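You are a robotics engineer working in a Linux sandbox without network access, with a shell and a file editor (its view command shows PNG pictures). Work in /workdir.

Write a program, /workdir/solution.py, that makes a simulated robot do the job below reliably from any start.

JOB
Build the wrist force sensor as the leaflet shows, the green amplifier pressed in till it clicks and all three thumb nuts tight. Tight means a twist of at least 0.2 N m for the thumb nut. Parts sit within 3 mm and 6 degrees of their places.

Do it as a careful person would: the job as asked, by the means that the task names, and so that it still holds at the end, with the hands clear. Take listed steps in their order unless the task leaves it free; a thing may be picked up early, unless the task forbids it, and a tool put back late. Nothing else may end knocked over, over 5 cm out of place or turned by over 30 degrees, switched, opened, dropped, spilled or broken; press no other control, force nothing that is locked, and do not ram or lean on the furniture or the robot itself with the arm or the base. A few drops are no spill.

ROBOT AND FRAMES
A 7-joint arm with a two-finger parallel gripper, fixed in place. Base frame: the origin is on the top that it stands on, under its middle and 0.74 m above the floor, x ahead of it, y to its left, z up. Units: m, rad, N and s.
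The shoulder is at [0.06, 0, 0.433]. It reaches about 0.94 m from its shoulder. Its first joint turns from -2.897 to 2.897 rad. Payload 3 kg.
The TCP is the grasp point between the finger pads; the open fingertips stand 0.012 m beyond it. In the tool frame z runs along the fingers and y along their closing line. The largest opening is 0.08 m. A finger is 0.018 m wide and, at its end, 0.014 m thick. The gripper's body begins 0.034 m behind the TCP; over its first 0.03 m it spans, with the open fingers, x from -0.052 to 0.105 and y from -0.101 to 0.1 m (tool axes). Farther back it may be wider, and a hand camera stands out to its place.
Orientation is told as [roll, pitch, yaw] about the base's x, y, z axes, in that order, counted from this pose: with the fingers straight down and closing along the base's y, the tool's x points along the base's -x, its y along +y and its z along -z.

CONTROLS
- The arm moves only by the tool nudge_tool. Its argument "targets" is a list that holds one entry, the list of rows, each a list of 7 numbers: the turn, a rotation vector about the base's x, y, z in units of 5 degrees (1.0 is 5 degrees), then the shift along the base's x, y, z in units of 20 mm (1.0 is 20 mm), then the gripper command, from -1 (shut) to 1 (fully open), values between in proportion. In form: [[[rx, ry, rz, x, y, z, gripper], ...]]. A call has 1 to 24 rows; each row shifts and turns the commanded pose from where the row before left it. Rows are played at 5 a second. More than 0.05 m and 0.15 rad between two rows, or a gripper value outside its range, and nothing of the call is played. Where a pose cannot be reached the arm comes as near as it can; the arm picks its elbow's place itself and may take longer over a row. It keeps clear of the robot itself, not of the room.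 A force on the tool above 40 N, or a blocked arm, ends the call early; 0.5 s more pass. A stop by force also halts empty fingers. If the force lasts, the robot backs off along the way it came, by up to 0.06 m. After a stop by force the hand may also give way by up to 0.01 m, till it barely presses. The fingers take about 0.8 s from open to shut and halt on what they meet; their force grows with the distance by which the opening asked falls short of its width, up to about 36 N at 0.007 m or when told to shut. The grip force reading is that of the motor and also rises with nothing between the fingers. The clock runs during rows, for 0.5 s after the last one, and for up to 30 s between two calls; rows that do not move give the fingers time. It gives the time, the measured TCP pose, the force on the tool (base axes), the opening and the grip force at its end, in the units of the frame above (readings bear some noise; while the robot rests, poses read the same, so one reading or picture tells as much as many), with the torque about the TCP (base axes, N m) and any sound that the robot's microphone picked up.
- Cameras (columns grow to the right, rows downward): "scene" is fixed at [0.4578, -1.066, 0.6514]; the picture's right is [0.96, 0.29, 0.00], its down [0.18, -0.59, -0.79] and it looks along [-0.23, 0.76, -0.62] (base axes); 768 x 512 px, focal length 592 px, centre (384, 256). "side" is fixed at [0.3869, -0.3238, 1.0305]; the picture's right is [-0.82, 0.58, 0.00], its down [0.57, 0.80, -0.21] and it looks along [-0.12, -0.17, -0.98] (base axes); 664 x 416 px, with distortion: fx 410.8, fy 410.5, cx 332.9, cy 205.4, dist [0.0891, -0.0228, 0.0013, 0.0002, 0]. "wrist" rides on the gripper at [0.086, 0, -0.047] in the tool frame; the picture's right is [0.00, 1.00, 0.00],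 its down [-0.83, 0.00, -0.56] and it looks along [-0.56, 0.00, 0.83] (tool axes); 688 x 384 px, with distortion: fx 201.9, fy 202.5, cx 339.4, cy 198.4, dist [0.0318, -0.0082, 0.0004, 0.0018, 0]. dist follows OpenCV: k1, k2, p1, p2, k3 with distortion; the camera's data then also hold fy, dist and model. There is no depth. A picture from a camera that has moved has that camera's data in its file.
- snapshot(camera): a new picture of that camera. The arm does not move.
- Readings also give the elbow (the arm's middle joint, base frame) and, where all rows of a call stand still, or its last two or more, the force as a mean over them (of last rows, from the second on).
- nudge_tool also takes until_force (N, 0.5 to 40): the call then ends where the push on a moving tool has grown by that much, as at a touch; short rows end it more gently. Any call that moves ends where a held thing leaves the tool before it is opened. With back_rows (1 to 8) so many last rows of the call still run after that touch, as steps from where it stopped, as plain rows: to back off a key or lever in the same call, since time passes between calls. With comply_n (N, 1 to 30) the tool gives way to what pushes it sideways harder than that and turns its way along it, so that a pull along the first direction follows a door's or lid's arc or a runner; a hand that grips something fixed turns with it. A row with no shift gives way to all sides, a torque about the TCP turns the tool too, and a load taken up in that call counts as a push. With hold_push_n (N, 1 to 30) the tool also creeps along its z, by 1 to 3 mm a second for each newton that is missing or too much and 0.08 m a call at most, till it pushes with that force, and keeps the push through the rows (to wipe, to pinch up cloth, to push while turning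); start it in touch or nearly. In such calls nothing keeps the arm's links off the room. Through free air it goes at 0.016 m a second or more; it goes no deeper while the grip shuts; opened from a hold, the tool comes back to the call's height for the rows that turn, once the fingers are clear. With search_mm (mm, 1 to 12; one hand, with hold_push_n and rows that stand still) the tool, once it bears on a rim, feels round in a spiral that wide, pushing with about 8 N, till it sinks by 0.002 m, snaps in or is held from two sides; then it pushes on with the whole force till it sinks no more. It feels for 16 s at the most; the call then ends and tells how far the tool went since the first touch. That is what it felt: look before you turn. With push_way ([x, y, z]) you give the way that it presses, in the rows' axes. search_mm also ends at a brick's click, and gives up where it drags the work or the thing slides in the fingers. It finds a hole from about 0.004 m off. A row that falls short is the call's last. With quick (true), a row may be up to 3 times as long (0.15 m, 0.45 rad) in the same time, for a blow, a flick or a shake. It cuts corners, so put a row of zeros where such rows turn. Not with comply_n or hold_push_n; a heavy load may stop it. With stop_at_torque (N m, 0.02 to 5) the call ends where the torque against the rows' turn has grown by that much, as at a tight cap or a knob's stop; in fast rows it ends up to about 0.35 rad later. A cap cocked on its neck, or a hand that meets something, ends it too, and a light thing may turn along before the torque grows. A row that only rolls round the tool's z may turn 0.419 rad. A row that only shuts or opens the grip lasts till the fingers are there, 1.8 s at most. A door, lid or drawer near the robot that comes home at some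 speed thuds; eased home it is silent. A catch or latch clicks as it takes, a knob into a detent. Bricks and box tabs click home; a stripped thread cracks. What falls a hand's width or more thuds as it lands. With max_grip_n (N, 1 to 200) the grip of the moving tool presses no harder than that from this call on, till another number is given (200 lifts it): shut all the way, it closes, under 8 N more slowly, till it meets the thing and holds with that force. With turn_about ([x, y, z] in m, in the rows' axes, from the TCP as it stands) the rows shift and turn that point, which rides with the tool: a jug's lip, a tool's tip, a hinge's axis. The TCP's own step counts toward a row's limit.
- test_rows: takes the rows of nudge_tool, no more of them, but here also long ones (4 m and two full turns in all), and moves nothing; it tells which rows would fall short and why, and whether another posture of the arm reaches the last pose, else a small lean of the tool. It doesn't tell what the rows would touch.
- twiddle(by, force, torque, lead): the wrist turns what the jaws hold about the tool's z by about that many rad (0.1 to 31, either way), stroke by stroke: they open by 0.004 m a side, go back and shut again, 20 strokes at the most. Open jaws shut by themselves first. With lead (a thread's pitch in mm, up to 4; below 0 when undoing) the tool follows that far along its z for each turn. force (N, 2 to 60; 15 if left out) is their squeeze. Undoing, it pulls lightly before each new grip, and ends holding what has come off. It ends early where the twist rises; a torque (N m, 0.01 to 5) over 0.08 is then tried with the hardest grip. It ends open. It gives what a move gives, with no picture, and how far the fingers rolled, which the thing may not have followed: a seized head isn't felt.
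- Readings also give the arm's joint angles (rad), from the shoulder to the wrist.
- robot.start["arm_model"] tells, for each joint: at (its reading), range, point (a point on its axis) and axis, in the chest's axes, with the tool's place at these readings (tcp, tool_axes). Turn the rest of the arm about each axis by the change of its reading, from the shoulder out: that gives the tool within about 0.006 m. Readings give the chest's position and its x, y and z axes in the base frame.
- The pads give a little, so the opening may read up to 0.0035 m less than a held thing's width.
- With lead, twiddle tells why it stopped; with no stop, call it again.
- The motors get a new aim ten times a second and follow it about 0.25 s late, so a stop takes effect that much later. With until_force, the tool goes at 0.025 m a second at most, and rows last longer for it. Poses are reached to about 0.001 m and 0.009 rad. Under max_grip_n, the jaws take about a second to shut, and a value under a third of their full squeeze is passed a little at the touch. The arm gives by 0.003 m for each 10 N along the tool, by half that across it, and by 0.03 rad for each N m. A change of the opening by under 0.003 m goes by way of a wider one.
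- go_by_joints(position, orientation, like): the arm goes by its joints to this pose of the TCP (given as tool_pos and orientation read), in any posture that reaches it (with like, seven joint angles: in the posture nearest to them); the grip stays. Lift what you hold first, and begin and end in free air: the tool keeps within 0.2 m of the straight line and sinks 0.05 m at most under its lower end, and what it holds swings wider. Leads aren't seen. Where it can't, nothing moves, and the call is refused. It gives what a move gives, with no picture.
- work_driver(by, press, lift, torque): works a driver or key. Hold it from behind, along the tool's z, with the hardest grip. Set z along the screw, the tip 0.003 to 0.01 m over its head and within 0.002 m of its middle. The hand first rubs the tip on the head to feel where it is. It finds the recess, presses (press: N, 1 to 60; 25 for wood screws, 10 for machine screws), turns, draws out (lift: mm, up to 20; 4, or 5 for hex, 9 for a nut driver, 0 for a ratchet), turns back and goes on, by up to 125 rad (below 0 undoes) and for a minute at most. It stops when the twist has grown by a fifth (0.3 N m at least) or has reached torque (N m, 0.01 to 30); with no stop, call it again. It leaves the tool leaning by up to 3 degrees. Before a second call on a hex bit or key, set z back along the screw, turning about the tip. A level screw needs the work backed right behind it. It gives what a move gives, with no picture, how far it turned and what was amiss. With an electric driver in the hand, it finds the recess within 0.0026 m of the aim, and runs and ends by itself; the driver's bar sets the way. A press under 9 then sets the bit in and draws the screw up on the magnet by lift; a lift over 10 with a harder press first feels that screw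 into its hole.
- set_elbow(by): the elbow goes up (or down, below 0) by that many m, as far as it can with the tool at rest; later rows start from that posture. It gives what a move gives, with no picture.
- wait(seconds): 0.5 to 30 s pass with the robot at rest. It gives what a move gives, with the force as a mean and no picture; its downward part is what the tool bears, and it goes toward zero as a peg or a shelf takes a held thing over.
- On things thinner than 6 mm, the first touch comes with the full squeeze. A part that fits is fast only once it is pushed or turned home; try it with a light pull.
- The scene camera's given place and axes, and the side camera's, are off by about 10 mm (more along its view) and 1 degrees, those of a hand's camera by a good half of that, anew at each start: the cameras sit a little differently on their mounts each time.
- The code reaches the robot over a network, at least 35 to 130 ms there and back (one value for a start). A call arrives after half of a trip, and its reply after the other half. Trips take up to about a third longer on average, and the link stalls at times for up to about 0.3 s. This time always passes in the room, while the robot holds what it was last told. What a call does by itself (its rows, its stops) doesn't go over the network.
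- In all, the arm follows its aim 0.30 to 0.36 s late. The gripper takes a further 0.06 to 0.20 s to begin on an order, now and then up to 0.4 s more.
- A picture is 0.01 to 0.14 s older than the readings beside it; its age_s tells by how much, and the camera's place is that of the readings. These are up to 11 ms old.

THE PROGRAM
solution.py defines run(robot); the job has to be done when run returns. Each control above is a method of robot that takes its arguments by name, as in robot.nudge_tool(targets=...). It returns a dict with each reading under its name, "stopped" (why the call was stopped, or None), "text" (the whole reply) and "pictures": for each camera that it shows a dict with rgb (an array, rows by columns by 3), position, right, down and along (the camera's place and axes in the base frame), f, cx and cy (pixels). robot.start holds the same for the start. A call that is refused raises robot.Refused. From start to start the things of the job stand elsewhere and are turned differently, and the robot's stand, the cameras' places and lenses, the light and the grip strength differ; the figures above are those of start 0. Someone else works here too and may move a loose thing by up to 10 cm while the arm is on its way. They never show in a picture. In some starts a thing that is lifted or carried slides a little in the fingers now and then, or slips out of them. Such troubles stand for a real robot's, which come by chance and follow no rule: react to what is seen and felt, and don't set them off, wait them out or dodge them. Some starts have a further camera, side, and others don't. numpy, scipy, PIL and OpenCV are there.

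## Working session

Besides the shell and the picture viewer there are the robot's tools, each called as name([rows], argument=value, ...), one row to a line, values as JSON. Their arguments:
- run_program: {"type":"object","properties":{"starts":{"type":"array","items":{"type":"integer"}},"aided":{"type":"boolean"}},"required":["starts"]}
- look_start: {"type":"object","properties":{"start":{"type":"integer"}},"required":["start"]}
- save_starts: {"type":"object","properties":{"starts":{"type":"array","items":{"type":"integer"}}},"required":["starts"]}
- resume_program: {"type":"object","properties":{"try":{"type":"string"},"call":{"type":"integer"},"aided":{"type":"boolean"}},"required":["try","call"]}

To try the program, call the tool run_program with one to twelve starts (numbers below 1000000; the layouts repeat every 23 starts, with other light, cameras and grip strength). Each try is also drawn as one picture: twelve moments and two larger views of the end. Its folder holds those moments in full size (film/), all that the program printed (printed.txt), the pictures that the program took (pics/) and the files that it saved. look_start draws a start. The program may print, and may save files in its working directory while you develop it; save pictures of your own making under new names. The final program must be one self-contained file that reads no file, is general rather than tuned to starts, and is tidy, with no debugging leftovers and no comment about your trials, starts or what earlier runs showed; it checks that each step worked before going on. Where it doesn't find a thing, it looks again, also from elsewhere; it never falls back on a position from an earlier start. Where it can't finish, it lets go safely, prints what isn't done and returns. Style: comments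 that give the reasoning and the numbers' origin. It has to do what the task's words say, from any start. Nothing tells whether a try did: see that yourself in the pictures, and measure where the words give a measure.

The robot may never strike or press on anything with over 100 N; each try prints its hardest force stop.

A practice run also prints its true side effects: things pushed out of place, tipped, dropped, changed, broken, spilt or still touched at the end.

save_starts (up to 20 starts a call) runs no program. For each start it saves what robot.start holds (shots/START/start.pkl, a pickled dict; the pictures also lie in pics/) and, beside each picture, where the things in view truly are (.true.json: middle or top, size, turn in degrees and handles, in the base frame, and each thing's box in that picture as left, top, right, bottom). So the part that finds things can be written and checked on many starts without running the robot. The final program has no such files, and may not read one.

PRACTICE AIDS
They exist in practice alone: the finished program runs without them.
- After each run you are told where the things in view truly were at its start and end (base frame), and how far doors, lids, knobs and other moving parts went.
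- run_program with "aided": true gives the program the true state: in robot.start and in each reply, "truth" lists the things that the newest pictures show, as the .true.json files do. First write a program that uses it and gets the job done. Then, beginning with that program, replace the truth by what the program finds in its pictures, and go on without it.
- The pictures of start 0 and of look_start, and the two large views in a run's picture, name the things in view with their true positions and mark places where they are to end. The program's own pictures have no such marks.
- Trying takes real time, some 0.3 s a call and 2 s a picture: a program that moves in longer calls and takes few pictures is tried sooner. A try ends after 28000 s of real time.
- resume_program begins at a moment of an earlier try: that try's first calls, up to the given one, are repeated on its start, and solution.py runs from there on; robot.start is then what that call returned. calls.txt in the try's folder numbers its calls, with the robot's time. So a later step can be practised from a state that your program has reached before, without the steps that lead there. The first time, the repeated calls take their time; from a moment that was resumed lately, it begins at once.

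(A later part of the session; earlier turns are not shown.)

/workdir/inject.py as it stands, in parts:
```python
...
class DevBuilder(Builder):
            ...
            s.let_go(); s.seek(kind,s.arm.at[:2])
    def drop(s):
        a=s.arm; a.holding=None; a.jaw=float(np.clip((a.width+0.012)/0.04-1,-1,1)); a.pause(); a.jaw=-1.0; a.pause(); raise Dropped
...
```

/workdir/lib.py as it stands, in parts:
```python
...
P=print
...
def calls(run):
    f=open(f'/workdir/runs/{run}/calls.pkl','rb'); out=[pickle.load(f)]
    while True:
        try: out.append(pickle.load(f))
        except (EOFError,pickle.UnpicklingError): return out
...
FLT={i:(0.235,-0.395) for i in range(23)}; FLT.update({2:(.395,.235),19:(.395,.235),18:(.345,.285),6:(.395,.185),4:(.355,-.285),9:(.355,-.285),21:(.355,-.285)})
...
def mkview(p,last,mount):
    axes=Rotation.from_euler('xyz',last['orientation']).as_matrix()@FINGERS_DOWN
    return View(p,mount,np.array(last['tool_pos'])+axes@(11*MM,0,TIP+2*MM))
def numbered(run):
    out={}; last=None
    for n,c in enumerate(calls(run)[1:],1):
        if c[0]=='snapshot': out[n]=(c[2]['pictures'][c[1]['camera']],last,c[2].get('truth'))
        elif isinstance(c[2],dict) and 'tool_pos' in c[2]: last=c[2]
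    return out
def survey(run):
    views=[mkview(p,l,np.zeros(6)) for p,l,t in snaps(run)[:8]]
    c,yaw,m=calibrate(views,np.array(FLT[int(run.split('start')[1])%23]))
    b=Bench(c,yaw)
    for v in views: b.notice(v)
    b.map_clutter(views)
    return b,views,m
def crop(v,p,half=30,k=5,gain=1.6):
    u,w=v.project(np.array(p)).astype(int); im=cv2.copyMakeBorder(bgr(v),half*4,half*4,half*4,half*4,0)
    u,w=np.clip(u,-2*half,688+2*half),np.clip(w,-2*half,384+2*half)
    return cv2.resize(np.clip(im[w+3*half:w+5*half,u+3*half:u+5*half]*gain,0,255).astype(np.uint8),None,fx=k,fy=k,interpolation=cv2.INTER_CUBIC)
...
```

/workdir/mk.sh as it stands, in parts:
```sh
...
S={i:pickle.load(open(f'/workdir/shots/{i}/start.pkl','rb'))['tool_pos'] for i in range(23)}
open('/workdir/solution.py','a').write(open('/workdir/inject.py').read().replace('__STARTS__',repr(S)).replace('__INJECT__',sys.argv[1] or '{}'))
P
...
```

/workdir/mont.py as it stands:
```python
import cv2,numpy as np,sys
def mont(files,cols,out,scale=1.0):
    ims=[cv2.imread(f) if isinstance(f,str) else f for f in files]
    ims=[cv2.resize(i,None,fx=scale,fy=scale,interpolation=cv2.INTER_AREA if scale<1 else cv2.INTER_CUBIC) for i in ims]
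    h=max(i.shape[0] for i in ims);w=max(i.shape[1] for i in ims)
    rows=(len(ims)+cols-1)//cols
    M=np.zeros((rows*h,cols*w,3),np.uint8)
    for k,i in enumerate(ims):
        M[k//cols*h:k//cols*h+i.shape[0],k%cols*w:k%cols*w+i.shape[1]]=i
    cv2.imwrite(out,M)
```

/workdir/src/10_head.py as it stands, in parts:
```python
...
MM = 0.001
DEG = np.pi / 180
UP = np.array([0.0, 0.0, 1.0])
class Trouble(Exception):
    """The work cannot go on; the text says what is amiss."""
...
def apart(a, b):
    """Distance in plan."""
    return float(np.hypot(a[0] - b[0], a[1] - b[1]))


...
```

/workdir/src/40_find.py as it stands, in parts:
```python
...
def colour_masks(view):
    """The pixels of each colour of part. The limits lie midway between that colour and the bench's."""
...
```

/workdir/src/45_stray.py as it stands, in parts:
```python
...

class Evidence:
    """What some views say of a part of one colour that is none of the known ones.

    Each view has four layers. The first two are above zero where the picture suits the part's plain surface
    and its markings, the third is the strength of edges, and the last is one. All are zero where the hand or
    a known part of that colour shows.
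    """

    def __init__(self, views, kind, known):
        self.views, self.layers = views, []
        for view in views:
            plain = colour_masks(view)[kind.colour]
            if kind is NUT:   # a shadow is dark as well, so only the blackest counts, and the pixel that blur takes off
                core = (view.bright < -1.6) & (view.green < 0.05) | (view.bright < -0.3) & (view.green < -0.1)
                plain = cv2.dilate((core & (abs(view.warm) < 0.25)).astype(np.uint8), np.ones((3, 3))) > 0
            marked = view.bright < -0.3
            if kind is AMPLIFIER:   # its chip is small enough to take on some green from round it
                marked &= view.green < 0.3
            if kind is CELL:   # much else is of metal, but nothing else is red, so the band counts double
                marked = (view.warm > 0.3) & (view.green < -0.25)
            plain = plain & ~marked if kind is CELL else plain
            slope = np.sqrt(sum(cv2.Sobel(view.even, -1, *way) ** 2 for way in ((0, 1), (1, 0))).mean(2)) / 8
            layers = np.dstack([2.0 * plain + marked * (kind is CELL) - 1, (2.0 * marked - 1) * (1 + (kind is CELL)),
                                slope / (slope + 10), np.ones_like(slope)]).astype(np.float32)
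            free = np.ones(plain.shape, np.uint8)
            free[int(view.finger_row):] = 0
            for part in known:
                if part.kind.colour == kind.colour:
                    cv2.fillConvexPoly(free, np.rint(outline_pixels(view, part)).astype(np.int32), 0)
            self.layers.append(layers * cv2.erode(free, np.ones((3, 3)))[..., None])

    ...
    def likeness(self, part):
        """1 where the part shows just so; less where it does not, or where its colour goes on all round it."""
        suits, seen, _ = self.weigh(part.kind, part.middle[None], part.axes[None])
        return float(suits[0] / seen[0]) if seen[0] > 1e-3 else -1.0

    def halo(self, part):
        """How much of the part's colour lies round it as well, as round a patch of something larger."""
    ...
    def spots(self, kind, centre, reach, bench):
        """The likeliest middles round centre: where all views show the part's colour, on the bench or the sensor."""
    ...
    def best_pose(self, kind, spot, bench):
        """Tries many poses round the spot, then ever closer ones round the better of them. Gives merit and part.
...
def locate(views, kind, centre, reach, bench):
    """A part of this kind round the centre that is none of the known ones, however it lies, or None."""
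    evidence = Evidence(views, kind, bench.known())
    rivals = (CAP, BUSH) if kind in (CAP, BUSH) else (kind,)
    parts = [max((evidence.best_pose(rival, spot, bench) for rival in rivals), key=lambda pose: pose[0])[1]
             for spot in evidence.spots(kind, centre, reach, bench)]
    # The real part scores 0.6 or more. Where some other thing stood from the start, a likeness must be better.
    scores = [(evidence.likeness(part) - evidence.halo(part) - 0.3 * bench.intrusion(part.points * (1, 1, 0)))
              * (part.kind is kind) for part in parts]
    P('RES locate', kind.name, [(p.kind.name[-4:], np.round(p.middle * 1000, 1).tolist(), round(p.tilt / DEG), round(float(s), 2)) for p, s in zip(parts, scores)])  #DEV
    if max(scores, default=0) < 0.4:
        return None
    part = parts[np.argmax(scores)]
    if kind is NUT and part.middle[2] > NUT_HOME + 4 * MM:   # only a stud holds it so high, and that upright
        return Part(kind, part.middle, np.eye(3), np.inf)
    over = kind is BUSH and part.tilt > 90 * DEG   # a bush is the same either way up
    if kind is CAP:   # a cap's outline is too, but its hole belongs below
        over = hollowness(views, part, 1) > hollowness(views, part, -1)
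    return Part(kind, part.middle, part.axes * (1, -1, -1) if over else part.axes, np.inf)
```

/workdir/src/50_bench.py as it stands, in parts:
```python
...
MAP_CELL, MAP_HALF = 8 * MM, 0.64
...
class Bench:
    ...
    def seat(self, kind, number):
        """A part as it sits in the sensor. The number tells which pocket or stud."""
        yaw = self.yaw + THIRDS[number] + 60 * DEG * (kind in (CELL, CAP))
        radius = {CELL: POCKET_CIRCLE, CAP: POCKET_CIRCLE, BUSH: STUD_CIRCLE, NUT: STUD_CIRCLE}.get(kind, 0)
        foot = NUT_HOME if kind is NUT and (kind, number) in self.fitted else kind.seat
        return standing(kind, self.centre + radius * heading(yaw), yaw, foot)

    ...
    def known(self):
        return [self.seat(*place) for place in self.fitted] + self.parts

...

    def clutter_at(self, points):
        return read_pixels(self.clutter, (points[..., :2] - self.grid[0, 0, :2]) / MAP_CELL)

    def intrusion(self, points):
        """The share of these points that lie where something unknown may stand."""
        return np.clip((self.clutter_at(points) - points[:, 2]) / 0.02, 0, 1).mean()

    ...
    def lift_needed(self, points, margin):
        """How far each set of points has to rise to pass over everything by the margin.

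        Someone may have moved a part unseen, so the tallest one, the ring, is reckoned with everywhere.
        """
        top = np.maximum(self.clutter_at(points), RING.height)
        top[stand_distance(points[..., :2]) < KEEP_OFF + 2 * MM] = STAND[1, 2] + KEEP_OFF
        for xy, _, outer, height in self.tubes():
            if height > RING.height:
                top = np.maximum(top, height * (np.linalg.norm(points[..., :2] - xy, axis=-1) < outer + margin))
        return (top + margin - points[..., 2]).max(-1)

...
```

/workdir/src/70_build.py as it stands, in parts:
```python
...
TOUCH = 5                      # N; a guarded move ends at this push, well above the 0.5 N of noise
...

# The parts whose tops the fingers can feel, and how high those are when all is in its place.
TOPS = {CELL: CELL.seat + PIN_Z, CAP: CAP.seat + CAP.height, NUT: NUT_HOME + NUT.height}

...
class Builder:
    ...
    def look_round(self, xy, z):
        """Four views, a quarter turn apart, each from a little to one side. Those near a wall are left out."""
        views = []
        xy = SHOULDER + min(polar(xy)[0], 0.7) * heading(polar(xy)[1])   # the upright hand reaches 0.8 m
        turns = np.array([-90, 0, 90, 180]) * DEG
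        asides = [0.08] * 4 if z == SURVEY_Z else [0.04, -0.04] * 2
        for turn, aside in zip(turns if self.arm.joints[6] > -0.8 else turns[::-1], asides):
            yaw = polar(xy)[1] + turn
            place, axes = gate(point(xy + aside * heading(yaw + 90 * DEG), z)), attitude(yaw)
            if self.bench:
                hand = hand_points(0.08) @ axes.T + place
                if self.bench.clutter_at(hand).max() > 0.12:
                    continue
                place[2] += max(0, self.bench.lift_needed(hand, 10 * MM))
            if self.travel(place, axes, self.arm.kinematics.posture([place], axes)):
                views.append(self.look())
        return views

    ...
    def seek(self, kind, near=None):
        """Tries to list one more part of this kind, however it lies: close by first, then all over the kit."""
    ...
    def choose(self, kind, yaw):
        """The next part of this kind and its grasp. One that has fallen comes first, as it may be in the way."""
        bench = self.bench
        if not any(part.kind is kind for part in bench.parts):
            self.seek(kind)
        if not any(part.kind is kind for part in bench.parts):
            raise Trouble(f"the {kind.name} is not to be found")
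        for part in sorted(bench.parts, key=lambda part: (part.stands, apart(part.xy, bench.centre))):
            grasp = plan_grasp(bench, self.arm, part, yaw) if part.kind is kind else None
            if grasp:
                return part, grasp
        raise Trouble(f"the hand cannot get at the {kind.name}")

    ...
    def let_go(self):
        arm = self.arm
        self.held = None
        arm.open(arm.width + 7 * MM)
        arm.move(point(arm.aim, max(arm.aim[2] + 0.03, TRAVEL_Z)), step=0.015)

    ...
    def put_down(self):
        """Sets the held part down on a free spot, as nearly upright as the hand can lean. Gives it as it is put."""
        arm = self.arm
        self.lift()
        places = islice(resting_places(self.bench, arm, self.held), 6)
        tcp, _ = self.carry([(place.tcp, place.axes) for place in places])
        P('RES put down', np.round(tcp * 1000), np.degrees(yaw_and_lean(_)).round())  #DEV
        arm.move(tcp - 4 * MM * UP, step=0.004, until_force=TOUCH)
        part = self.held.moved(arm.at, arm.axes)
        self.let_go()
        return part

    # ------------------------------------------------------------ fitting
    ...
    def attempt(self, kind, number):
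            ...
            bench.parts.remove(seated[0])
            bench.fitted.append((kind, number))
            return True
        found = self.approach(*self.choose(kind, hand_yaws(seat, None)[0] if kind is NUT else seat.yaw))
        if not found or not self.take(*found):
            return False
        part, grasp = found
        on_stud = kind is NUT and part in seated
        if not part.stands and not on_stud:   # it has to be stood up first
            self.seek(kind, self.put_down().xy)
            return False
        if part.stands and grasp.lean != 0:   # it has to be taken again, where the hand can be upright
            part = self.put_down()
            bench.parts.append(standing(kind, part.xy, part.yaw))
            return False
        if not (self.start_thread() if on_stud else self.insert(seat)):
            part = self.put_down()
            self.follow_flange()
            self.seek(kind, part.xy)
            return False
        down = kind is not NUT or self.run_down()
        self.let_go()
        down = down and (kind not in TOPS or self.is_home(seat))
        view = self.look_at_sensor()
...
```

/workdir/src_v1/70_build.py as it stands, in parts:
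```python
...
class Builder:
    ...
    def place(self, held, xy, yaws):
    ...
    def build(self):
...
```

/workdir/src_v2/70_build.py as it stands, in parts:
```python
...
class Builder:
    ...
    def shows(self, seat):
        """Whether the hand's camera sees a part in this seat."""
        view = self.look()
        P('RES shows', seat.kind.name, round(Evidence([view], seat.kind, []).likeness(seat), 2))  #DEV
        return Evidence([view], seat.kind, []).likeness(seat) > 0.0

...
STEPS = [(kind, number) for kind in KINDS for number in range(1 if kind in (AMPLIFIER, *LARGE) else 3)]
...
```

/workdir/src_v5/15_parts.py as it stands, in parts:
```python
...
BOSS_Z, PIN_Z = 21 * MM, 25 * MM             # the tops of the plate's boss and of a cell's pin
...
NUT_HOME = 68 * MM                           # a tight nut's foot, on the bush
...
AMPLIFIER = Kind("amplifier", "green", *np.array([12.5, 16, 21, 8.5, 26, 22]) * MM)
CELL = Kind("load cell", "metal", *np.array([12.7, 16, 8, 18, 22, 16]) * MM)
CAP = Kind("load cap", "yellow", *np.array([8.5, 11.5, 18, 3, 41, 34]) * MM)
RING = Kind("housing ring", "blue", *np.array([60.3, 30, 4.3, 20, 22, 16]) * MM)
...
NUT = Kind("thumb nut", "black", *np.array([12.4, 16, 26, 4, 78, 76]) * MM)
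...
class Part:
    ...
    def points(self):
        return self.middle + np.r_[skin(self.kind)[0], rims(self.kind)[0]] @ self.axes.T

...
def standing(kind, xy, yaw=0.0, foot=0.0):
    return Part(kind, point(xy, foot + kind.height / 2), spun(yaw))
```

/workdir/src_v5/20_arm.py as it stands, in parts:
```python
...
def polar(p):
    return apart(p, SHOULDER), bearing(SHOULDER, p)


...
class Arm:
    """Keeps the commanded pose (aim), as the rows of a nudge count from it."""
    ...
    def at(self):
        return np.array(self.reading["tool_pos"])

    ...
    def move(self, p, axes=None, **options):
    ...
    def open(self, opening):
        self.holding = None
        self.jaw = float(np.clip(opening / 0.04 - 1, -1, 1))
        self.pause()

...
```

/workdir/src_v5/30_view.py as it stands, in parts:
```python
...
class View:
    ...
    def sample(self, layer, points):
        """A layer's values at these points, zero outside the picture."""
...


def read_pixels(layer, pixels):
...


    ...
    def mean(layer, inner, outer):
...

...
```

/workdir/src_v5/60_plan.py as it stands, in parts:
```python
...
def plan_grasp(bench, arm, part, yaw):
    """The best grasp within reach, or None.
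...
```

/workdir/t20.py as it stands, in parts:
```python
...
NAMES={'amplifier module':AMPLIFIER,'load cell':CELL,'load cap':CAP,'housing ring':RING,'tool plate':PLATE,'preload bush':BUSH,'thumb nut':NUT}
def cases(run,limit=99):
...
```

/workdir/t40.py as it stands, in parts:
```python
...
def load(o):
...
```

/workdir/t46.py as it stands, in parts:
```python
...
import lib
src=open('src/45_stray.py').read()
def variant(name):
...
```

```bash
cd /workdir; python - <<'E'
def sub(p,old,new):
    p='src/'+p; s=open(p).read(); assert s.count(old)==1,(p,old,s.count(old)); open(p,'w').write(s.replace(old,new))
s=open('src/45_stray.py').read()
a=s.index("            plain = colour_masks(view)[kind.colour]"); b=s.index("            free = np.ones(plain.shape")
s=s[:a]+'''            slope = np.sqrt(sum(cv2.Sobel(view.even, -1, *way) ** 2 for way in ((0, 1), (1, 0))).mean(2)) / 8
            layers = np.dstack([*surfaces(view, kind), slope / (slope + 10), np.ones_like(slope)]).astype(np.float32)
'''+s[b:].replace("np.ones(plain.shape","np.ones(slope.shape")
s=s.replace('''class Evidence:''','''def surfaces(view, kind):
    """How well each pixel suits a part's plain surface, and how well its markings: 1 if it does, -1 if not."""
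    plain, marked = colour_masks(view)[kind.colour], view.bright < -0.3
    if kind is CELL:
        # Much else is of metal, but nothing else is red, so the band counts double. Upright faces
        # mirror the bench, so its colour in a darker shade tells nothing either way.
        red = (view.warm > 0.3) & (view.green < -0.25)
        return np.select([red | view.bench & marked, plain], [0, 1], -1), 4 * red - 2
    if kind is NUT:   # a shadow is dark as well, so only the blackest counts, and the pixel that blur takes off
        core = (view.bright < -1.6) & (view.green < 0.05) | (view.bright < -0.3) & (view.green < -0.1)
        plain = cv2.dilate((core & (abs(view.warm) < 0.25)).astype(np.uint8), np.ones((3, 3))) > 0
    if kind is AMPLIFIER:   # its chip is small enough to take on some green from round it
        marked &= view.green < 0.3
    return 2 * plain - 1, 2 * marked - 1


class Evidence:''')
s=s.replace('''    Each view has four layers. The first two are above zero where the picture suits the part's plain surface
    and its markings, the third is the strength of edges, and the last is one. All are zero where the hand or
    a known part of that colour shows.
''','''    Each view has four layers: the two surfaces, the strength of edges, and one. All are zero where the hand
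    or a known part of that colour shows.
''')
open('src/45_stray.py','w').write(s)
E
cat > t54.py <<'E'
from t20 import *
import os
lib.P=lambda *a:None
runs=[r for r in sorted(os.listdir('runs')) if r[:3] in ('019','020','025','026','027','030') and 'RES locate load cell' in open(f'runs/{r}/out.txt').read()]
FLT[22]=(0.185,-0.395); out=[]
for run in runs[int(sys.argv[1])::2]:
    for ks,k,views,b,T,c in cases(run):
        if k is not CELL: continue
        mine=[t for t in T if NAMES[t['name']] is k and not any(kk is k and apart(b.seat(kk,n).xy,t['centre'])<0.006 for kk,n in b.fitted)]
        if not mine: continue
        tgt=min(mine,key=lambda t:apart(t['centre'],c)-0.2*(t['tilt']>10))
        b.parts=[standing(NAMES[t['name']],t['centre']) for t in T if t is not tgt and t['foot_top_z'][0]<0.002 and apart(t['centre'],tgt['centre'])>0.005]
        ev=Evidence(views,CELL,b.known()); row=[]
        for spot in ev.spots(CELL,c[:2],0.2 if c[2]<0.25 else 0.33,b):
            p=ev.best_pose(CELL,spot,b)[1]
            red=np.mean([(v.sample(L[...,1],p.points)>0).mean() for v,L in zip(views,ev.layers)])
            row.append((apart(p.xy,tgt['centre'])<0.01,round(p.tilt/DEG),round(ev.likeness(p),2),round(float(ev.halo(p)),2),round(float(b.intrusion(p.points*(1,1,0))),2),round(float(red),3)))
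        out.append((run,ks[0],c[2]>0.25,tgt['tilt'],round(apart(c,tgt['centre']),2),row))
pickle.dump(out,open(f'cell{sys.argv[1]}.pkl','wb'))
E
(python t54.py 0 & python t54.py 1; wait); cat > t55.py <<'E'
import pickle
R=pickle.load(open('cell0.pkl','rb'))+pickle.load(open('cell1.pkl','rb'))
T=sorted((round(l-h-.3*i,2),red,far,tt,t,run[1:],n) for run,n,far,tt,d,row in R for ok,t,l,h,i,red in row if ok)
F=sorted(((round(l-h-.3*i,2),red,far,t,run[1:],n) for run,n,far,tt,d,row in R for ok,t,l,h,i,red in row if not ok),reverse=True)
print(len(R),len(T)); print(*T[:8],sep='\n'); print('least red',sorted((x[1],x[0],x[2],x[3]) for x in T)[:8]); print('wrong tilt',[x for x in T if abs(x[3]-x[4])>15]); print('false',*F[:14],sep='\n'); print('false with red',[x for x in F if x[1]>0.01][:8])
print('missed',[(run,n,far,tt,d) for run,n,far,tt,d,row in R if not any(r[0] for r in row)])
E
python t55.py
```

```text
66 66
(0.52, 0.12, np.False_, 0, 1, '27_start19', 110)
(0.67, 0.267, np.False_, 90, 90, '30_start7', 460)
(0.67, 0.269, np.False_, 90, 90, '30_start7', 494)
(0.67, 0.273, np.False_, 90, 90, '30_start7', 426)
(0.68, 0.272, np.False_, 90, 90, '30_start7', 392)
(0.69, 0.243, np.False_, 90, 91, '30_start18', 417)
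(0.7, 0.024, np.False_, 0, 0, '27_start7', 71)
(0.7, 0.257, np.False_, 90, 90, '30_start18', 316)
least red [(0.024, 0.7, np.False_, 0), (0.043, 0.72, np.False_, 0), (0.057, 0.81, np.False_, 0), (0.071, 0.74, np.False_, 0), (0.073, 0.76, np.False_, 0), (0.077, 0.81, np.False_, 0), (0.079, 0.76, np.False_, 0), (0.079, 0.81, np.False_, 0)]
wrong tilt []
false
(0.62, 0.0, np.False_, 89, '30_start4', 226)
(0.59, 0.0, np.False_, 82, '30_start4', 186)
(0.5, 0.243, np.False_, 33, '25_start53', 90)
(0.46, 0.0, np.False_, 90, '27_start19', 222)
(0.46, 0.0, np.False_, 84, '30_start4', 291)
(0.45, 0.172, np.False_, 140, '30_start4', 206)
(0.43, 0.249, np.False_, 144, '30_start7', 257)
(0.43, 0.244, np.False_, 138, '30_start7', 522)
(0.41, 0.249, np.False_, 144, '30_start7', 689)
(0.4, 0.244, np.False_, 137, '30_start7', 224)
(0.4, 0.0, np.False_, 62, '26_start73', 141)
(0.39, 0.242, np.False_, 137, '30_start7', 624)
(0.38, 0.25, np.False_, 144, '30_start7', 656)
(0.38, 0.224, np.False_, 38, '30_start4', 120)
false with red [(0.5, 0.243, np.False_, 33, '25_start53', 90), (0.45, 0.172, np.False_, 140, '30_start4', 206), (0.43, 0.249, np.False_, 144, '30_start7', 257), (0.43, 0.244, np.False_, 138, '30_start7', 522), (0.41, 0.249, np.False_, 144, '30_start7', 689), (0.4, 0.244, np.False_, 137, '30_start7', 224), (0.39, 0.242, np.False_, 137, '30_start7', 624), (0.38, 0.25, np.False_, 144, '30_start7', 656)]
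missed []
```

```bash
cd /workdir; python - <<'E'
def sub(p,old,new):
    p='src/'+p; s=open(p).read(); assert s.count(old)==1,(p,old,s.count(old)); open(p,'w').write(s.replace(old,new))
sub('50_bench.py','''    def clutter_at(self, points):
        return read_pixels(self.clutter, (points[..., :2] - self.grid[0, 0, :2]) / MAP_CELL)
''','''    def read(self, layer, points):
        """A layer of the map under these points."""
        return read_pixels(layer, (points[..., :2] - self.grid[0, 0, :2]) / MAP_CELL)
''')
sub('50_bench.py',"(self.clutter_at(points) - points[:, 2])","(self.read(self.clutter, points) - points[:, 2])")
sub('50_bench.py',"np.maximum(self.clutter_at(points), RING.height)","np.maximum(self.read(self.clutter, points), RING.height)")
sub('70_build.py',"self.bench.clutter_at(hand).max()","self.bench.read(self.bench.clutter, hand).max()")
sub('45_stray.py',"""    # The real part scores 0.6 or more. Where some other thing stood from the start, a likeness must be better.
    scores = [(evidence.likeness(part) - evidence.halo(part) - 0.3 * bench.intrusion(part.points * (1, 1, 0)))
              * (part.kind is kind) for part in parts]
""","""    # A real part scores 0.5 to 1. Where the bench was not bare, a likeness may be some other thing, or the floor.
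    scores = [(evidence.likeness(part) - evidence.halo(part) - 0.3 * (1 - bench.read(bench.bare, part.points).mean()))
              * (part.kind is kind) for part in parts]
""")
sub('70_build.py',"TOPS = {CELL: CELL.seat + PIN_Z, CAP: CAP.seat + CAP.height, NUT: NUT_HOME + NUT.height}","TOPS = {CELL: 41 * MM, CAP: 46.5 * MM, NUT: 84.5 * MM}")
sub('70_build.py',"# The parts whose tops the fingers can feel, and how high those are when all is in its place.","# The parts whose tops the fingers can reach, and the heights at which they feel them in a sound build.")
sub('70_build.py','''        """The next part of this kind and its grasp. One that has fallen comes first, as it may be in the way."""
        bench = self.bench
        if not any(part.kind is kind for part in bench.parts):
            self.seek(kind)
        if not any(part.kind is kind for part in bench.parts):
            raise Trouble(f"the {kind.name} is not to be found")
        for part in sorted(bench.parts, key=lambda part: (part.stands, apart(part.xy, bench.centre))):
            grasp = plan_grasp(bench, self.arm, part, yaw) if part.kind is kind else None
            if grasp:
''','''        """The next part of this kind and its grasp, or else a neighbour that leaves the fingers no room there.

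        One that has fallen comes first, as it may be in the way.
        """
        bench = self.bench
        if not any(part.kind is kind for part in bench.parts):
            self.seek(kind)
        wanted = sorted((part for part in bench.parts if part.kind is kind),
                        key=lambda part: (part.stands, apart(part.xy, bench.centre)))
        if not wanted:
            raise Trouble(f"the {kind.name} is not to be found")
        gaps = {part: apart(part.xy, wanted[0].xy) - part.kind.radius - kind.radius for part in bench.parts}
        for part in wanted + [part for part in sorted(gaps, key=gaps.get) if part.kind is not kind and gaps[part] < 0.05]:
            grasp = plan_grasp(bench, self.arm, part, yaw)
            if grasp:
''')
sub('70_build.py','''        if not part.stands and not on_stud:   # it has to be stood up first
            self.seek(kind, self.put_down().xy)
            return False
        if part.stands and grasp.lean != 0:   # it has to be taken again, where the hand can be upright
            part = self.put_down()
            bench.parts.append(standing(kind, part.xy, part.yaw))
            return False
''','''        if not part.stands and not on_stud:   # it has to be stood up first
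            self.seek(part.kind, self.put_down().xy)
            return False
        if part.stands and (grasp.lean != 0 or part.kind is not kind):   # it goes where the hand can be upright
            part = self.put_down()
            bench.parts.append(standing(part.kind, part.xy, part.yaw))
            return False
''')
sub('70_build.py','''                self.let_go()
                self.seek(kind, self.arm.at[:2])
''','''                lost = self.held.kind
                self.let_go()
                self.seek(lost, self.arm.at[:2])
''')
sub('70_build.py','''        arm.move(tcp - 4 * MM * UP, step=0.004, until_force=TOUCH)
''','''        if arm.move(tcp + 6 * MM * UP, step=0.005, until_force=TOUCH):   # the bench is hard, so the rest goes slowly
            arm.move(tcp - 4 * MM * UP, step=0.001, until_force=TOUCH)
''')
E
sh final.sh; grep -n "clutter_at" *.py src/*.py | cut -c1-60 | head; sed -i 's/float(b.intrusion(p.points\*(1,1,0)))/float(1-b.read(b.bare,p.points).mean())/' t54.py; (python t54.py 0 & python t54.py 1; wait); python t55.py | cut -c1-200
```

```text
line 1547 122         for part in wanted + [part for part in sorted(gaps, 
1851 lines []
final_v1.py:1145:    def clutter_at(self, points):
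final_v1.py:1150:        return np.clip((self.clutter_at(poi
final_v1.py:1172:        top = np.maximum(self.clutter_at(po
final_v1.py:1431:                if self.bench.clutter_at(ha
t34.py:9:print(b.clutter_at(hand).max(), b.intrusion(hand))
66 66
(0.52, 0.12, np.False_, 0, 1, '27_start19', 110)
(0.67, 0.267, np.False_, 90, 90, '30_start7', 460)
(0.67, 0.269, np.False_, 90, 90, '30_start7', 494)
(0.67, 0.273, np.False_, 90, 90, '30_start7', 426)
(0.68, 0.272, np.False_, 90, 90, '30_start7', 392)
(0.69, 0.243, np.False_, 90, 91, '30_start18', 417)
(0.7, 0.024, np.False_, 0, 0, '27_start7', 71)
(0.7, 0.257, np.False_, 90, 90, '30_start18', 316)
least red [(0.024, 0.7, np.False_, 0), (0.043, 0.72, np.False_, 0), (0.057, 0.81, np.False_, 0), (0.071, 0.74, np.False_, 0), (0.073, 0.76, np.False_, 0), (0.077, 0.81, np.False_, 0), (0.079, 0.76, np
wrong tilt []
false
(0.62, 0.0, np.False_, 89, '30_start4', 226)
(0.59, 0.0, np.False_, 82, '30_start4', 186)
(0.49, 0.0, np.False_, 84, '30_start4', 291)
(0.46, 0.0, np.False_, 62, '26_start73', 141)
(0.35, 0.0, np.False_, 117, '26_start73', 121)
(0.32, 0.243, np.False_, 33, '25_start53', 90)
(0.32, 0.224, np.False_, 38, '30_start4', 120)
(0.32, 0.0, np.False_, 94, '30_start4', 258)
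(0.27, 0.247, np.False_, 152, '30_start2', 232)
(0.25, 0.0, np.False_, 90, '27_start19', 222)
(0.2, 0.0, np.False_, 96, '30_start4', 258)
(0.17, 0.0, np.False_, 97, '20_start19', 68)
(0.15, 0.172, np.False_, 140, '30_start4', 206)
(0.14, 0.0, np.False_, 72, '30_start0', 435)
false with red [(0.32, 0.243, np.False_, 33, '25_start53', 90), (0.32, 0.224, np.False_, 38, '30_start4', 120), (0.27, 0.247, np.False_, 152, '30_start2', 232), (0.15, 0.172, np.False_, 140, '30_start
missed []
```

```bash
cd /workdir; cat > t53.py <<'E'
from lib import *
ims=[]
for run,k0,p in (('030_start4',226,(.7214,-.4118,.0127)),):
    b,_,m=survey(run); N=numbered(run); ks=[k for k in N if k>=k0][:4]
    ims+=[crop(mkview(*N[k][:2],m),p,half=60,k=2,gain=1.0) for k in ks]
mont(ims,4,'v_cap.png')
E
python t53.py
```

```text
(no output)
```

View /workdir/v_cap.png

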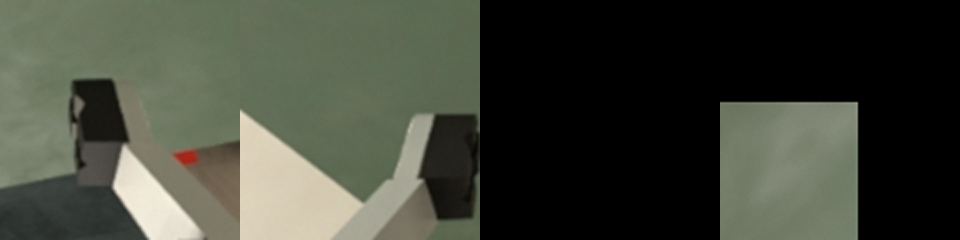

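```bash
cd /workdir; python - <<'E'
def sub(p,old,new):
    p='src/'+p; s=open(p).read(); assert s.count(old)==1,(p,old,s.count(old)); open(p,'w').write(s.replace(old,new))
sub('70_build.py','''        for part in wanted + [part for part in sorted(gaps, key=gaps.get) if part.kind is not kind and gaps[part] < 0.05]:
''','''        neighbours = [part for part in sorted(gaps, key=gaps.get) if part.kind is not kind and gaps[part] < 0.05]
        for part in wanted + neighbours:
''')
p='inject.py'; s=open(p).read()
s=s.replace("""    def drop(s):""","""    def choose(s, kind, yaw):
        if s.todo=='blocked':
            s.todo=None; g=plan_grasp.__globals__; real=g['plan_grasp']
            g['plan_grasp']=lambda b,a,p,y: None if p.kind is kind else real(b,a,p,y)
            try: r=Builder.choose(s,kind,yaw); P('RES inject blocked ->',r[0].kind.name); return r
            except Trouble: pass
            finally: g['plan_grasp']=real
        return Builder.choose(s,kind,yaw)
    def drop(s):""")
open(p,'w').write(s)
E
cat > t56.py <<'E'
from lib import *
import types
run='030_start4'; b,_,m=survey(run); N=numbered(run); C=calls(run)
L=open(f'runs/{run}/out.txt').readlines(); i=[n for n,l in enumerate(L) if 'tilt 137' in l][0]
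ks=[int(l.split()[0][1:]) for l in L[:i] if 'snap' in l][-4:]
V=[mkview(*N[k][:2],m) for k in ks]; b.fitted=STEPS[:3]; b.parts=[p for p in b.parts if p.kind not in (AMPLIFIER,CELL)]
p=locate(V,CELL,np.array([.584,-.256]),0.2,b); b.parts.append(p)
arm=Arm(types.SimpleNamespace(start=C[0])); arm.kinematics.open_side=polar(b.centre)[1]
print(plan_grasp(b,arm,p,0)); n=min((q for q in b.parts if q is not p),key=lambda q:apart(q.xy,p.xy)); print(n.kind.name,n.xy,plan_grasp(b,arm,n,0)); b.parts.remove(n); print(plan_grasp(b,arm,p,0))
E
python t56.py | cut -c1-220; sh final.sh;  sh mk.sh "{4:['blocked','side','flip'],9:['blocked','flip','sensor'],16:['sensor','tumble','blocked'],22:['sensor','tumble','flip'],10:['sensor','offset'],21:['flip','sensor','none'],'seed':2}"
```

```text
RES locate load cell [('cell', [653.6, -264.0, 8.2], 1, 0.81), ('cell', [574.0, -172.6, 8.2], 1, 0.84), ('cell', [585.4, -257.9, 14.6], 134, 0.91), ('cell', [382.8, -233.1, 23.9], 124, -0.12)]
None
preload bush [ 0.5591107  -0.27250986] Grasp(tcp=array([ 0.5591107 , -0.27250986,  0.016     ]), yaw=np.float64(0.5235987755982988), lean=np.float64(0.0), width=np.float64(0.02), slack=0.005, cost=np.float64(0.4523598775
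       -8.60179449e-06,  4.44745946e-01, -1.02353490e+00]))
Grasp(tcp=array([ 0.58379593, -0.25656151,  0.02426202]), yaw=np.float64(5.582619230278616), lean=np.float64(-0.4363323129985824), width=np.float64(0.025166467840210233), slack=0.005, cost=np.float64(11.122731104723256),
       -0.25472912,  0.29967541]))
1852 lines []
```

run_program(starts=[4,9,16,22,10,21], aided=true)

```text
start 4: the program ran to its end; ended at 3689 s after 1903 calls; force stops 1, the hardest at 40 N; side effects: none; picture: runs/031_start4/film.png
truly, at the start (base frame, m): load cell middle [0.565, -0.369, 0.013], turned -72.0 degrees; load cap middle [0.37, -0.392, 0.006], turned -38.0 degrees; preload bush middle [0.31, -0.396, 0.008], turned -136.0 degrees; load cell middle [0.654, -0.264, 0.013], turned -162.0 degrees; load cap middle [0.542, -0.425, 0.006], turned 21.0 degrees; preload bush middle [0.559, -0.272, 0.008], turned 134.0 degrees; load cell middle [0.574, -0.173, 0.013], turned -52.0 degrees; load cap middle [0.363, -0.455, 0.006], turned -12.0 degrees; preload bush middle [0.466, -0.249, 0.008], turned -62.0 degrees; housing ring middle [0.188, -0.38, 0.015], turned 30.0 degrees; tool plate middle [0.192, -0.199, 0.011], turned 14.0 degrees; amplifier module middle [0.318, -0.165, 0.008], turned -51.0 degrees; thumb nut middle [0.451, -0.306, 0.008], turned 6.0 degrees; thumb nut middle [0.497, -0.431, 0.008], turned -61.0 degrees; thumb nut middle [0.418, -0.135, 0.008], turned 94.0 degrees; tennis ball middle [0.026, -0.269, 0.037], turned 1.0 degrees
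truly, at the end (base frame, m): load cell middle [0.356, -0.247, 0.028], turned -58.0 degrees; load cap middle [0.356, -0.247, 0.04], turned -90.0 degrees; preload bush middle [0.391, -0.265, 0.061], turned 26.0 degrees; load cell middle [0.322, -0.303, 0.028], turned -136.0 degrees; load cap middle [0.322, -0.303, 0.04], turned 161.0 degrees; preload bush middle [0.319, -0.265, 0.06], turned -9.0 degrees; load cell middle [0.388, -0.304, 0.028], turned -47.0 degrees; load cap middle [0.389, -0.305, 0.04], turned -13.0 degrees; preload bush middle [0.355, -0.328, 0.061], turned -23.0 degrees; housing ring middle [0.354, -0.285, 0.031], turned 28.0 degrees; tool plate middle [0.355, -0.284, 0.057], turned 0.0 degrees; amplifier module middle [0.355, -0.285, 0.03], turned -90.0 degrees; thumb nut middle [0.391, -0.264, 0.076], turned 39.0 degrees; thumb nut middle [0.318, -0.264, 0.076], turned 31.0 degrees; thumb nut middle [0.355, -0.327, 0.076], turned -34.0 degrees; sensor flange middle [0.355, -0.285, 0.039], turned 0.0 degrees

start 9: the program ran to its end; ended at 2672 s after 1444 calls; force stops 0; side effects: none; picture: runs/031_start9/film.png
truly, at the start (base frame, m): load cell middle [0.486, -0.362, 0.013], turned -166.0 degrees; load cap middle [0.58, -0.444, 0.006], turned 37.0 degrees; preload bush middle [0.506, -0.461, 0.008], turned 56.0 degrees; load cell middle [0.588, -0.346, 0.013], turned -94.0 degrees; load cap middle [0.505, -0.226, 0.006], turned 171.0 degrees; preload bush middle [0.438, -0.389, 0.008], turned -86.0 degrees; load cell middle [0.359, -0.426, 0.013], turned 51.0 degrees; load cap middle [0.393, -0.182, 0.006], turned 153.0 degrees; preload bush middle [0.45, -0.19, 0.008], turned -11.0 degrees; housing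 ring middle [0.174, -0.378, 0.015], turned -11.0 degrees; tool plate middle [0.178, -0.217, 0.011], turned -75.0 degrees; amplifier module middle [0.32, -0.092, 0.008], turned 74.0 degrees; thumb nut middle [0.693, -0.307, 0.008], turned 133.0 degrees; thumb nut middle [0.497, -0.102, 0.008], turned 179.0 degrees; thumb nut middle [0.64, -0.38, 0.008], turned -161.0 degrees; force sensor leaflet middle [0.448, 0.054, 0.133], turned -2.0 degrees
truly, at the end (base frame, m): load cell middle [0.356, -0.247, 0.029], turned -166.0 degrees; load cap middle [0.323, -0.303, 0.041], turned 37.0 degrees; preload bush middle [0.506, -0.461, 0.008], turned 56.0 degrees; load cell middle [0.323, -0.304, 0.029], turned -179.0 degrees; load cap middle [0.387, -0.303, 0.041], turned 169.0 degrees; preload bush middle [0.438, -0.389, 0.008], turned -86.0 degrees; load cell middle [0.388, -0.303, 0.029], turned 50.0 degrees; load cap middle [0.356, -0.246, 0.041], turned 115.0 degrees; preload bush middle [0.45, -0.19, 0.008], turned -11.0 degrees; housing ring middle [0.334, -0.299, 0.041], turned -13.0 degrees; tool plate middle [0.178, -0.217, 0.011], turned -75.0 degrees; amplifier module middle [0.355, -0.285, 0.03], turned 90.0 degrees; thumb nut middle [0.693, -0.307, 0.008], turned 133.0 degrees; thumb nut middle [0.497, -0.102, 0.008], turned 179.0 degrees; thumb nut middle [0.64, -0.38, 0.008], turned -161.0 degrees; sensor flange middle [0.355, -0.285, 0.039], turned 0.0 degrees
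Not done, as the housing ring would not go in: housing ring 1, tool plate 1, preload bush 1, preload bush 2, preload bush 3, thumb nut 1, thumb nut 2, thumb nut 3, tightening.

start 16: the program ran to its end; ended at 497 s after 256 calls; force stops 0; side effects: fs cell1 on the floor; picture: runs/031_start16/film.png
truly, at the start (base frame, m): load cell middle [0.219, -0.17, 0.013], turned 32.0 degrees; load cap middle [0.093, -0.345, 0.006], turned -111.0 degrees; preload bush middle [0.333, -0.044, 0.008], turned -105.0 degrees; load cell middle [0.305, -0.229, 0.013], turned 31.0 degrees; load cap middle [0.144, -0.24, 0.006], turned 12.0 degrees; preload bush middle [0.132, -0.31, 0.008], turned -70.0 degrees; load cell middle [0.328, -0.107, 0.013], turned 140.0 degrees; load cap middle [0.336, -0.445, 0.006], turned 12.0 degrees; preload bush middle [0.171, -0.187, 0.008], turned -144.0 degrees; housing ring middle [0.322, -0.559, 0.015], turned 167.0 degrees; tool plate middle [0.103, -0.572, 0.011], turned -87.0 degrees; amplifier module middle [0.367, -0.367, 0.008], turned 85.0 degrees; thumb nut middle [0.27, -0.278, 0.008], turned -164.0 degrees; thumb nut middle [0.114, -0.198, 0.008], turned 170.0 degrees; thumb nut middle [0.057, -0.408, 0.008], turned -21.0 degrees; sensor flange middle [0.235, -0.395, 0.039], turned 90.0 degrees
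truly, at the end (base frame, m): load cell middle [0.254, -0.362, 0.029], turned -13.0 degrees; load cap middle [0.093, -0.345, 0.006], turned -111.0 degrees; preload bush middle [0.372, -0.219, 0.008], turned -148.0 degrees; load cell middle [0.595, -1.611, -0.727], turned 82.0 degrees; load cap middle [0.144, -0.24, 0.006], turned 12.0 degrees; preload bush middle [0.132, -0.31, 0.008], turned -70.0 degrees; load cell middle [0.196, -0.394, 0.029], turned 140.0 degrees; load cap middle [0.336, -0.445, 0.006], turned 12.0 degrees; preload bush middle [0.171, -0.187, 0.008], turned -144.0 degrees; housing ring middle [0.322, -0.559, 0.015], turned 167.0 degrees; tool plate middle [0.103, -0.572, 0.011], turned -87.0 degrees; amplifier module middle [0.235, -0.395, 0.03], turned 90.0 degrees; thumb nut middle [0.266, -0.28, 0.008], turned -164.0 degrees; thumb nut middle [0.114, -0.198, 0.008], turned 170.0 degrees; thumb nut middle [0.057, -0.408, 0.008], turned -21.0 degrees; force sensor leaflet middle [-0.124, -0.426, 0.133], turned 103.0 degrees
Not done, as the load cell is not to be found: load cell 3, load cap 1, load cap 2, load cap 3, housing ring 1, tool plate 1, preload bush 1, preload bush 2, preload bush 3, thumb nut 1, thumb nut 2, thumb nut 3, tightening.

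start 22: the program ran to its end; ended at 847 s after 440 calls; force stops 0; side effects: fs cell2 on the floor; picture: runs/031_start22/film.png
truly, at the start (base frame, m): load cell middle [0.025, -0.411, 0.013], turned -151.0 degrees; load cap middle [0.138, -0.255, 0.006], turned -23.0 degrees; preload bush middle [0.317, -0.345, 0.008], turned 178.0 degrees; load cell middle [0.323, -0.261, 0.013], turned -114.0 degrees; load cap middle [0.085, -0.29, 0.006], turned -16.0 degrees; preload bush middle [0.34, -0.185, 0.008], turned 150.0 degrees; load cell middle [0.244, -0.139, 0.013], turned 155.0 degrees; load cap middle [0.212, -0.268, 0.006], turned 142.0 degrees; preload bush middle [0.28, -0.052, 0.008], turned 143.0 degrees; housing ring middle [0.332, -0.561, 0.015], turned 82.0 degrees; tool plate middle [0.133, -0.563, 0.011], turned -132.0 degrees; amplifier module middle [0.287, -0.443, 0.008], turned -7.0 degrees; thumb nut middle [0.014, -0.494, 0.008], turned -121.0 degrees; thumb nut middle [0.221, -0.203, 0.008], turned -82.0 degrees; thumb nut middle [0.029, -0.341, 0.008], turned 76.0 degrees; force sensor leaflet middle [-0.146, -0.472, 0.133], turned 82.0 degrees
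truly, at the end (base frame, m): load cell middle [0.203, -0.362, 0.029], turned 171.0 degrees; load cap middle [0.138, -0.255, 0.006], turned -23.0 degrees; preload bush middle [0.147, 0.037, 0.008], turned -76.0 degrees; load cell middle [0.147, -0.394, 0.029], turned 10.0 degrees; load cap middle [0.085, -0.29, 0.006], turned -16.0 degrees; preload bush middle [0.34, -0.185, 0.008], turned 150.0 degrees; load cell middle [0.316, -0.457, -0.727], turned -155.0 degrees; load cap middle [0.212, -0.268, 0.006], turned 142.0 degrees; preload bush middle [0.28, -0.052, 0.008], turned 143.0 degrees; housing ring middle [0.332, -0.561, 0.015], turned 82.0 degrees; tool plate middle [0.133, -0.563, 0.011], turned -132.0 degrees; amplifier module middle [0.185, -0.395, 0.03], turned -90.0 degrees; thumb nut middle [0.014, -0.494, 0.008], turned -121.0 degrees; thumb nut middle [0.221, -0.203, 0.008], turned -82.0 degrees; thumb nut middle [0.029, -0.341, 0.008], turned 76.0 degrees; sensor flange middle [0.185, -0.395, 0.039], turned 90.0 degrees
Not done, as the load cell is not to be found: load cell 3, load cap 1, load cap 2, load cap 3, housing ring 1, tool plate 1, preload bush 1, preload bush 2, preload bush 3, thumb nut 1, thumb nut 2, thumb nut 3, tightening.

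start 10: the program ran to its end; ended at 1335 s after 651 calls; force stops 0; side effects: none; picture: runs/031_start10/film.png
truly, at the start (base frame, m): load cell middle [0.086, -0.188, 0.013], turned 99.0 degrees; load cap middle [0.296, -0.282, 0.006], turned 5.0 degrees; preload bush middle [0.38, -0.293, 0.008], turned -156.0 degrees; load cell middle [0.367, -0.386, 0.013], turned 25.0 degrees; load cap middle [0.055, -0.309, 0.006], turned -163.0 degrees; preload bush middle [0.211, -0.202, 0.008], turned -7.0 degrees; load cell middle [0.34, -0.438, 0.013], turned -128.0 degrees; load cap middle [0.333, -0.321, 0.006], turned 4.0 degrees; preload bush middle [0.124, -0.238, 0.008], turned 145.0 degrees; housing ring middle [0.352, -0.548, 0.015], turned 84.0 degrees; tool plate middle [0.114, -0.636, 0.011], turned 100.0 degrees; amplifier module middle [0.138, -0.355, 0.008], turned 109.0 degrees; thumb nut middle [0.285, -0.188, 0.008], turned 60.0 degrees; thumb nut middle [0.295, -0.127, 0.008], turned -8.0 degrees; thumb nut middle [0.21, -0.281, 0.008], turned 70.0 degrees; sensor flange middle [0.235, -0.395, 0.039], turned 90.0 degrees
truly, at the end (base frame, m): load cell middle [0.086, -0.188, 0.013], turned 99.0 degrees; load cap middle [0.296, -0.282, 0.006], turned 5.0 degrees; preload bush middle [0.38, -0.293, 0.008], turned -156.0 degrees; load cell middle [0.361, -0.218, 0.013], turned 14.0 degrees; load cap middle [0.055, -0.309, 0.006], turned -163.0 degrees; preload bush middle [0.211, -0.202, 0.008], turned -7.0 degrees; load cell middle [0.254, -0.362, 0.029], turned -41.0 degrees; load cap middle [0.333, -0.321, 0.006], turned 4.0 degrees; preload bush middle [0.124, -0.238, 0.008], turned 145.0 degrees; housing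 ring middle [0.352, -0.548, 0.015], turned 84.0 degrees; tool plate middle [0.114, -0.636, 0.011], turned 100.0 degrees; amplifier module middle [0.235, -0.395, 0.03], turned 91.0 degrees; thumb nut middle [0.285, -0.188, 0.008], turned 60.0 degrees; thumb nut middle [0.295, -0.127, 0.008], turned -8.0 degrees; thumb nut middle [0.21, -0.281, 0.008], turned 70.0 degrees; sensor flange middle [0.235, -0.395, 0.039], turned 90.0 degrees
Not done, as the load cell would not go in: load cell 1, load cell 2, load cell 3, load cap 1, load cap 2, load cap 3, housing ring 1, tool plate 1, preload bush 1, preload bush 2, preload bush 3, thumb nut 1, thumb nut 2, thumb nut 3, tightening.

start 21: the program ran to its end; ended at 2107 s after 1102 calls; force stops 0; side effects: none; picture: runs/031_start21/film.png
truly, at the start (base frame, m): load cell middle [0.636, -0.38, 0.013], turned 39.0 degrees; load cap middle [0.487, -0.167, 0.006], turned -30.0 degrees; preload bush middle [0.416, -0.105, 0.008], turned -133.0 degrees; load cell middle [0.46, -0.43, 0.013], turned 37.0 degrees; load cap middle [0.404, -0.449, 0.006], turned -42.0 degrees; preload bush middle [0.36, -0.389, 0.008], turned 135.0 degrees; load cell middle [0.531, -0.298, 0.013], turned 76.0 degrees; load cap middle [0.418, -0.383, 0.006], turned 161.0 degrees; preload bush middle [0.487, -0.306, 0.008], turned -56.0 degrees; housing ring middle [0.191, -0.368, 0.015], turned -3.0 degrees; tool plate middle [0.139, -0.193, 0.011], turned 26.0 degrees; amplifier module middle [0.755, -0.282, 0.008], turned -82.0 degrees; thumb nut middle [0.497, -0.369, 0.008], turned 88.0 degrees; thumb nut middle [0.273, -0.165, 0.008], turned -105.0 degrees; thumb nut middle [0.584, -0.414, 0.008], turned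 15.0 degrees; sensor flange middle [0.355, -0.285, 0.039], turned 0.0 degrees
truly, at the end (base frame, m): load cell middle [0.322, -0.305, 0.029], turned 14.0 degrees; load cap middle [0.355, -0.247, 0.041], turned -31.0 degrees; preload bush middle [0.416, -0.105, 0.008], turned -133.0 degrees; load cell middle [0.355, -0.247, 0.029], turned 45.0 degrees; load cap middle [0.323, -0.305, 0.041], turned 67.0 degrees; preload bush middle [0.36, -0.389, 0.008], turned 135.0 degrees; load cell middle [0.388, -0.305, 0.029], turned 77.0 degrees; load cap middle [0.388, -0.305, 0.041], turned 146.0 degrees; preload bush middle [0.487, -0.306, 0.008], turned -56.0 degrees; housing ring middle [0.332, -0.298, 0.041], turned -3.0 degrees; tool plate middle [0.139, -0.193, 0.011], turned 26.0 degrees; amplifier module middle [0.355, -0.285, 0.03], turned 180.0 degrees; thumb nut middle [0.497, -0.369, 0.008], turned 88.0 degrees; thumb nut middle [0.273, -0.165, 0.008], turned -105.0 degrees; thumb nut middle [0.584, -0.414, 0.008], turned 15.0 degrees; sensor flange middle [0.355, -0.285, 0.039], turned 0.0 degrees
Not done, as the housing ring is not to be found: housing ring 1, tool plate 1, preload bush 1, preload bush 2, preload bush 3, thumb nut 1, thumb nut 2, thumb nut 3, tightening.
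```

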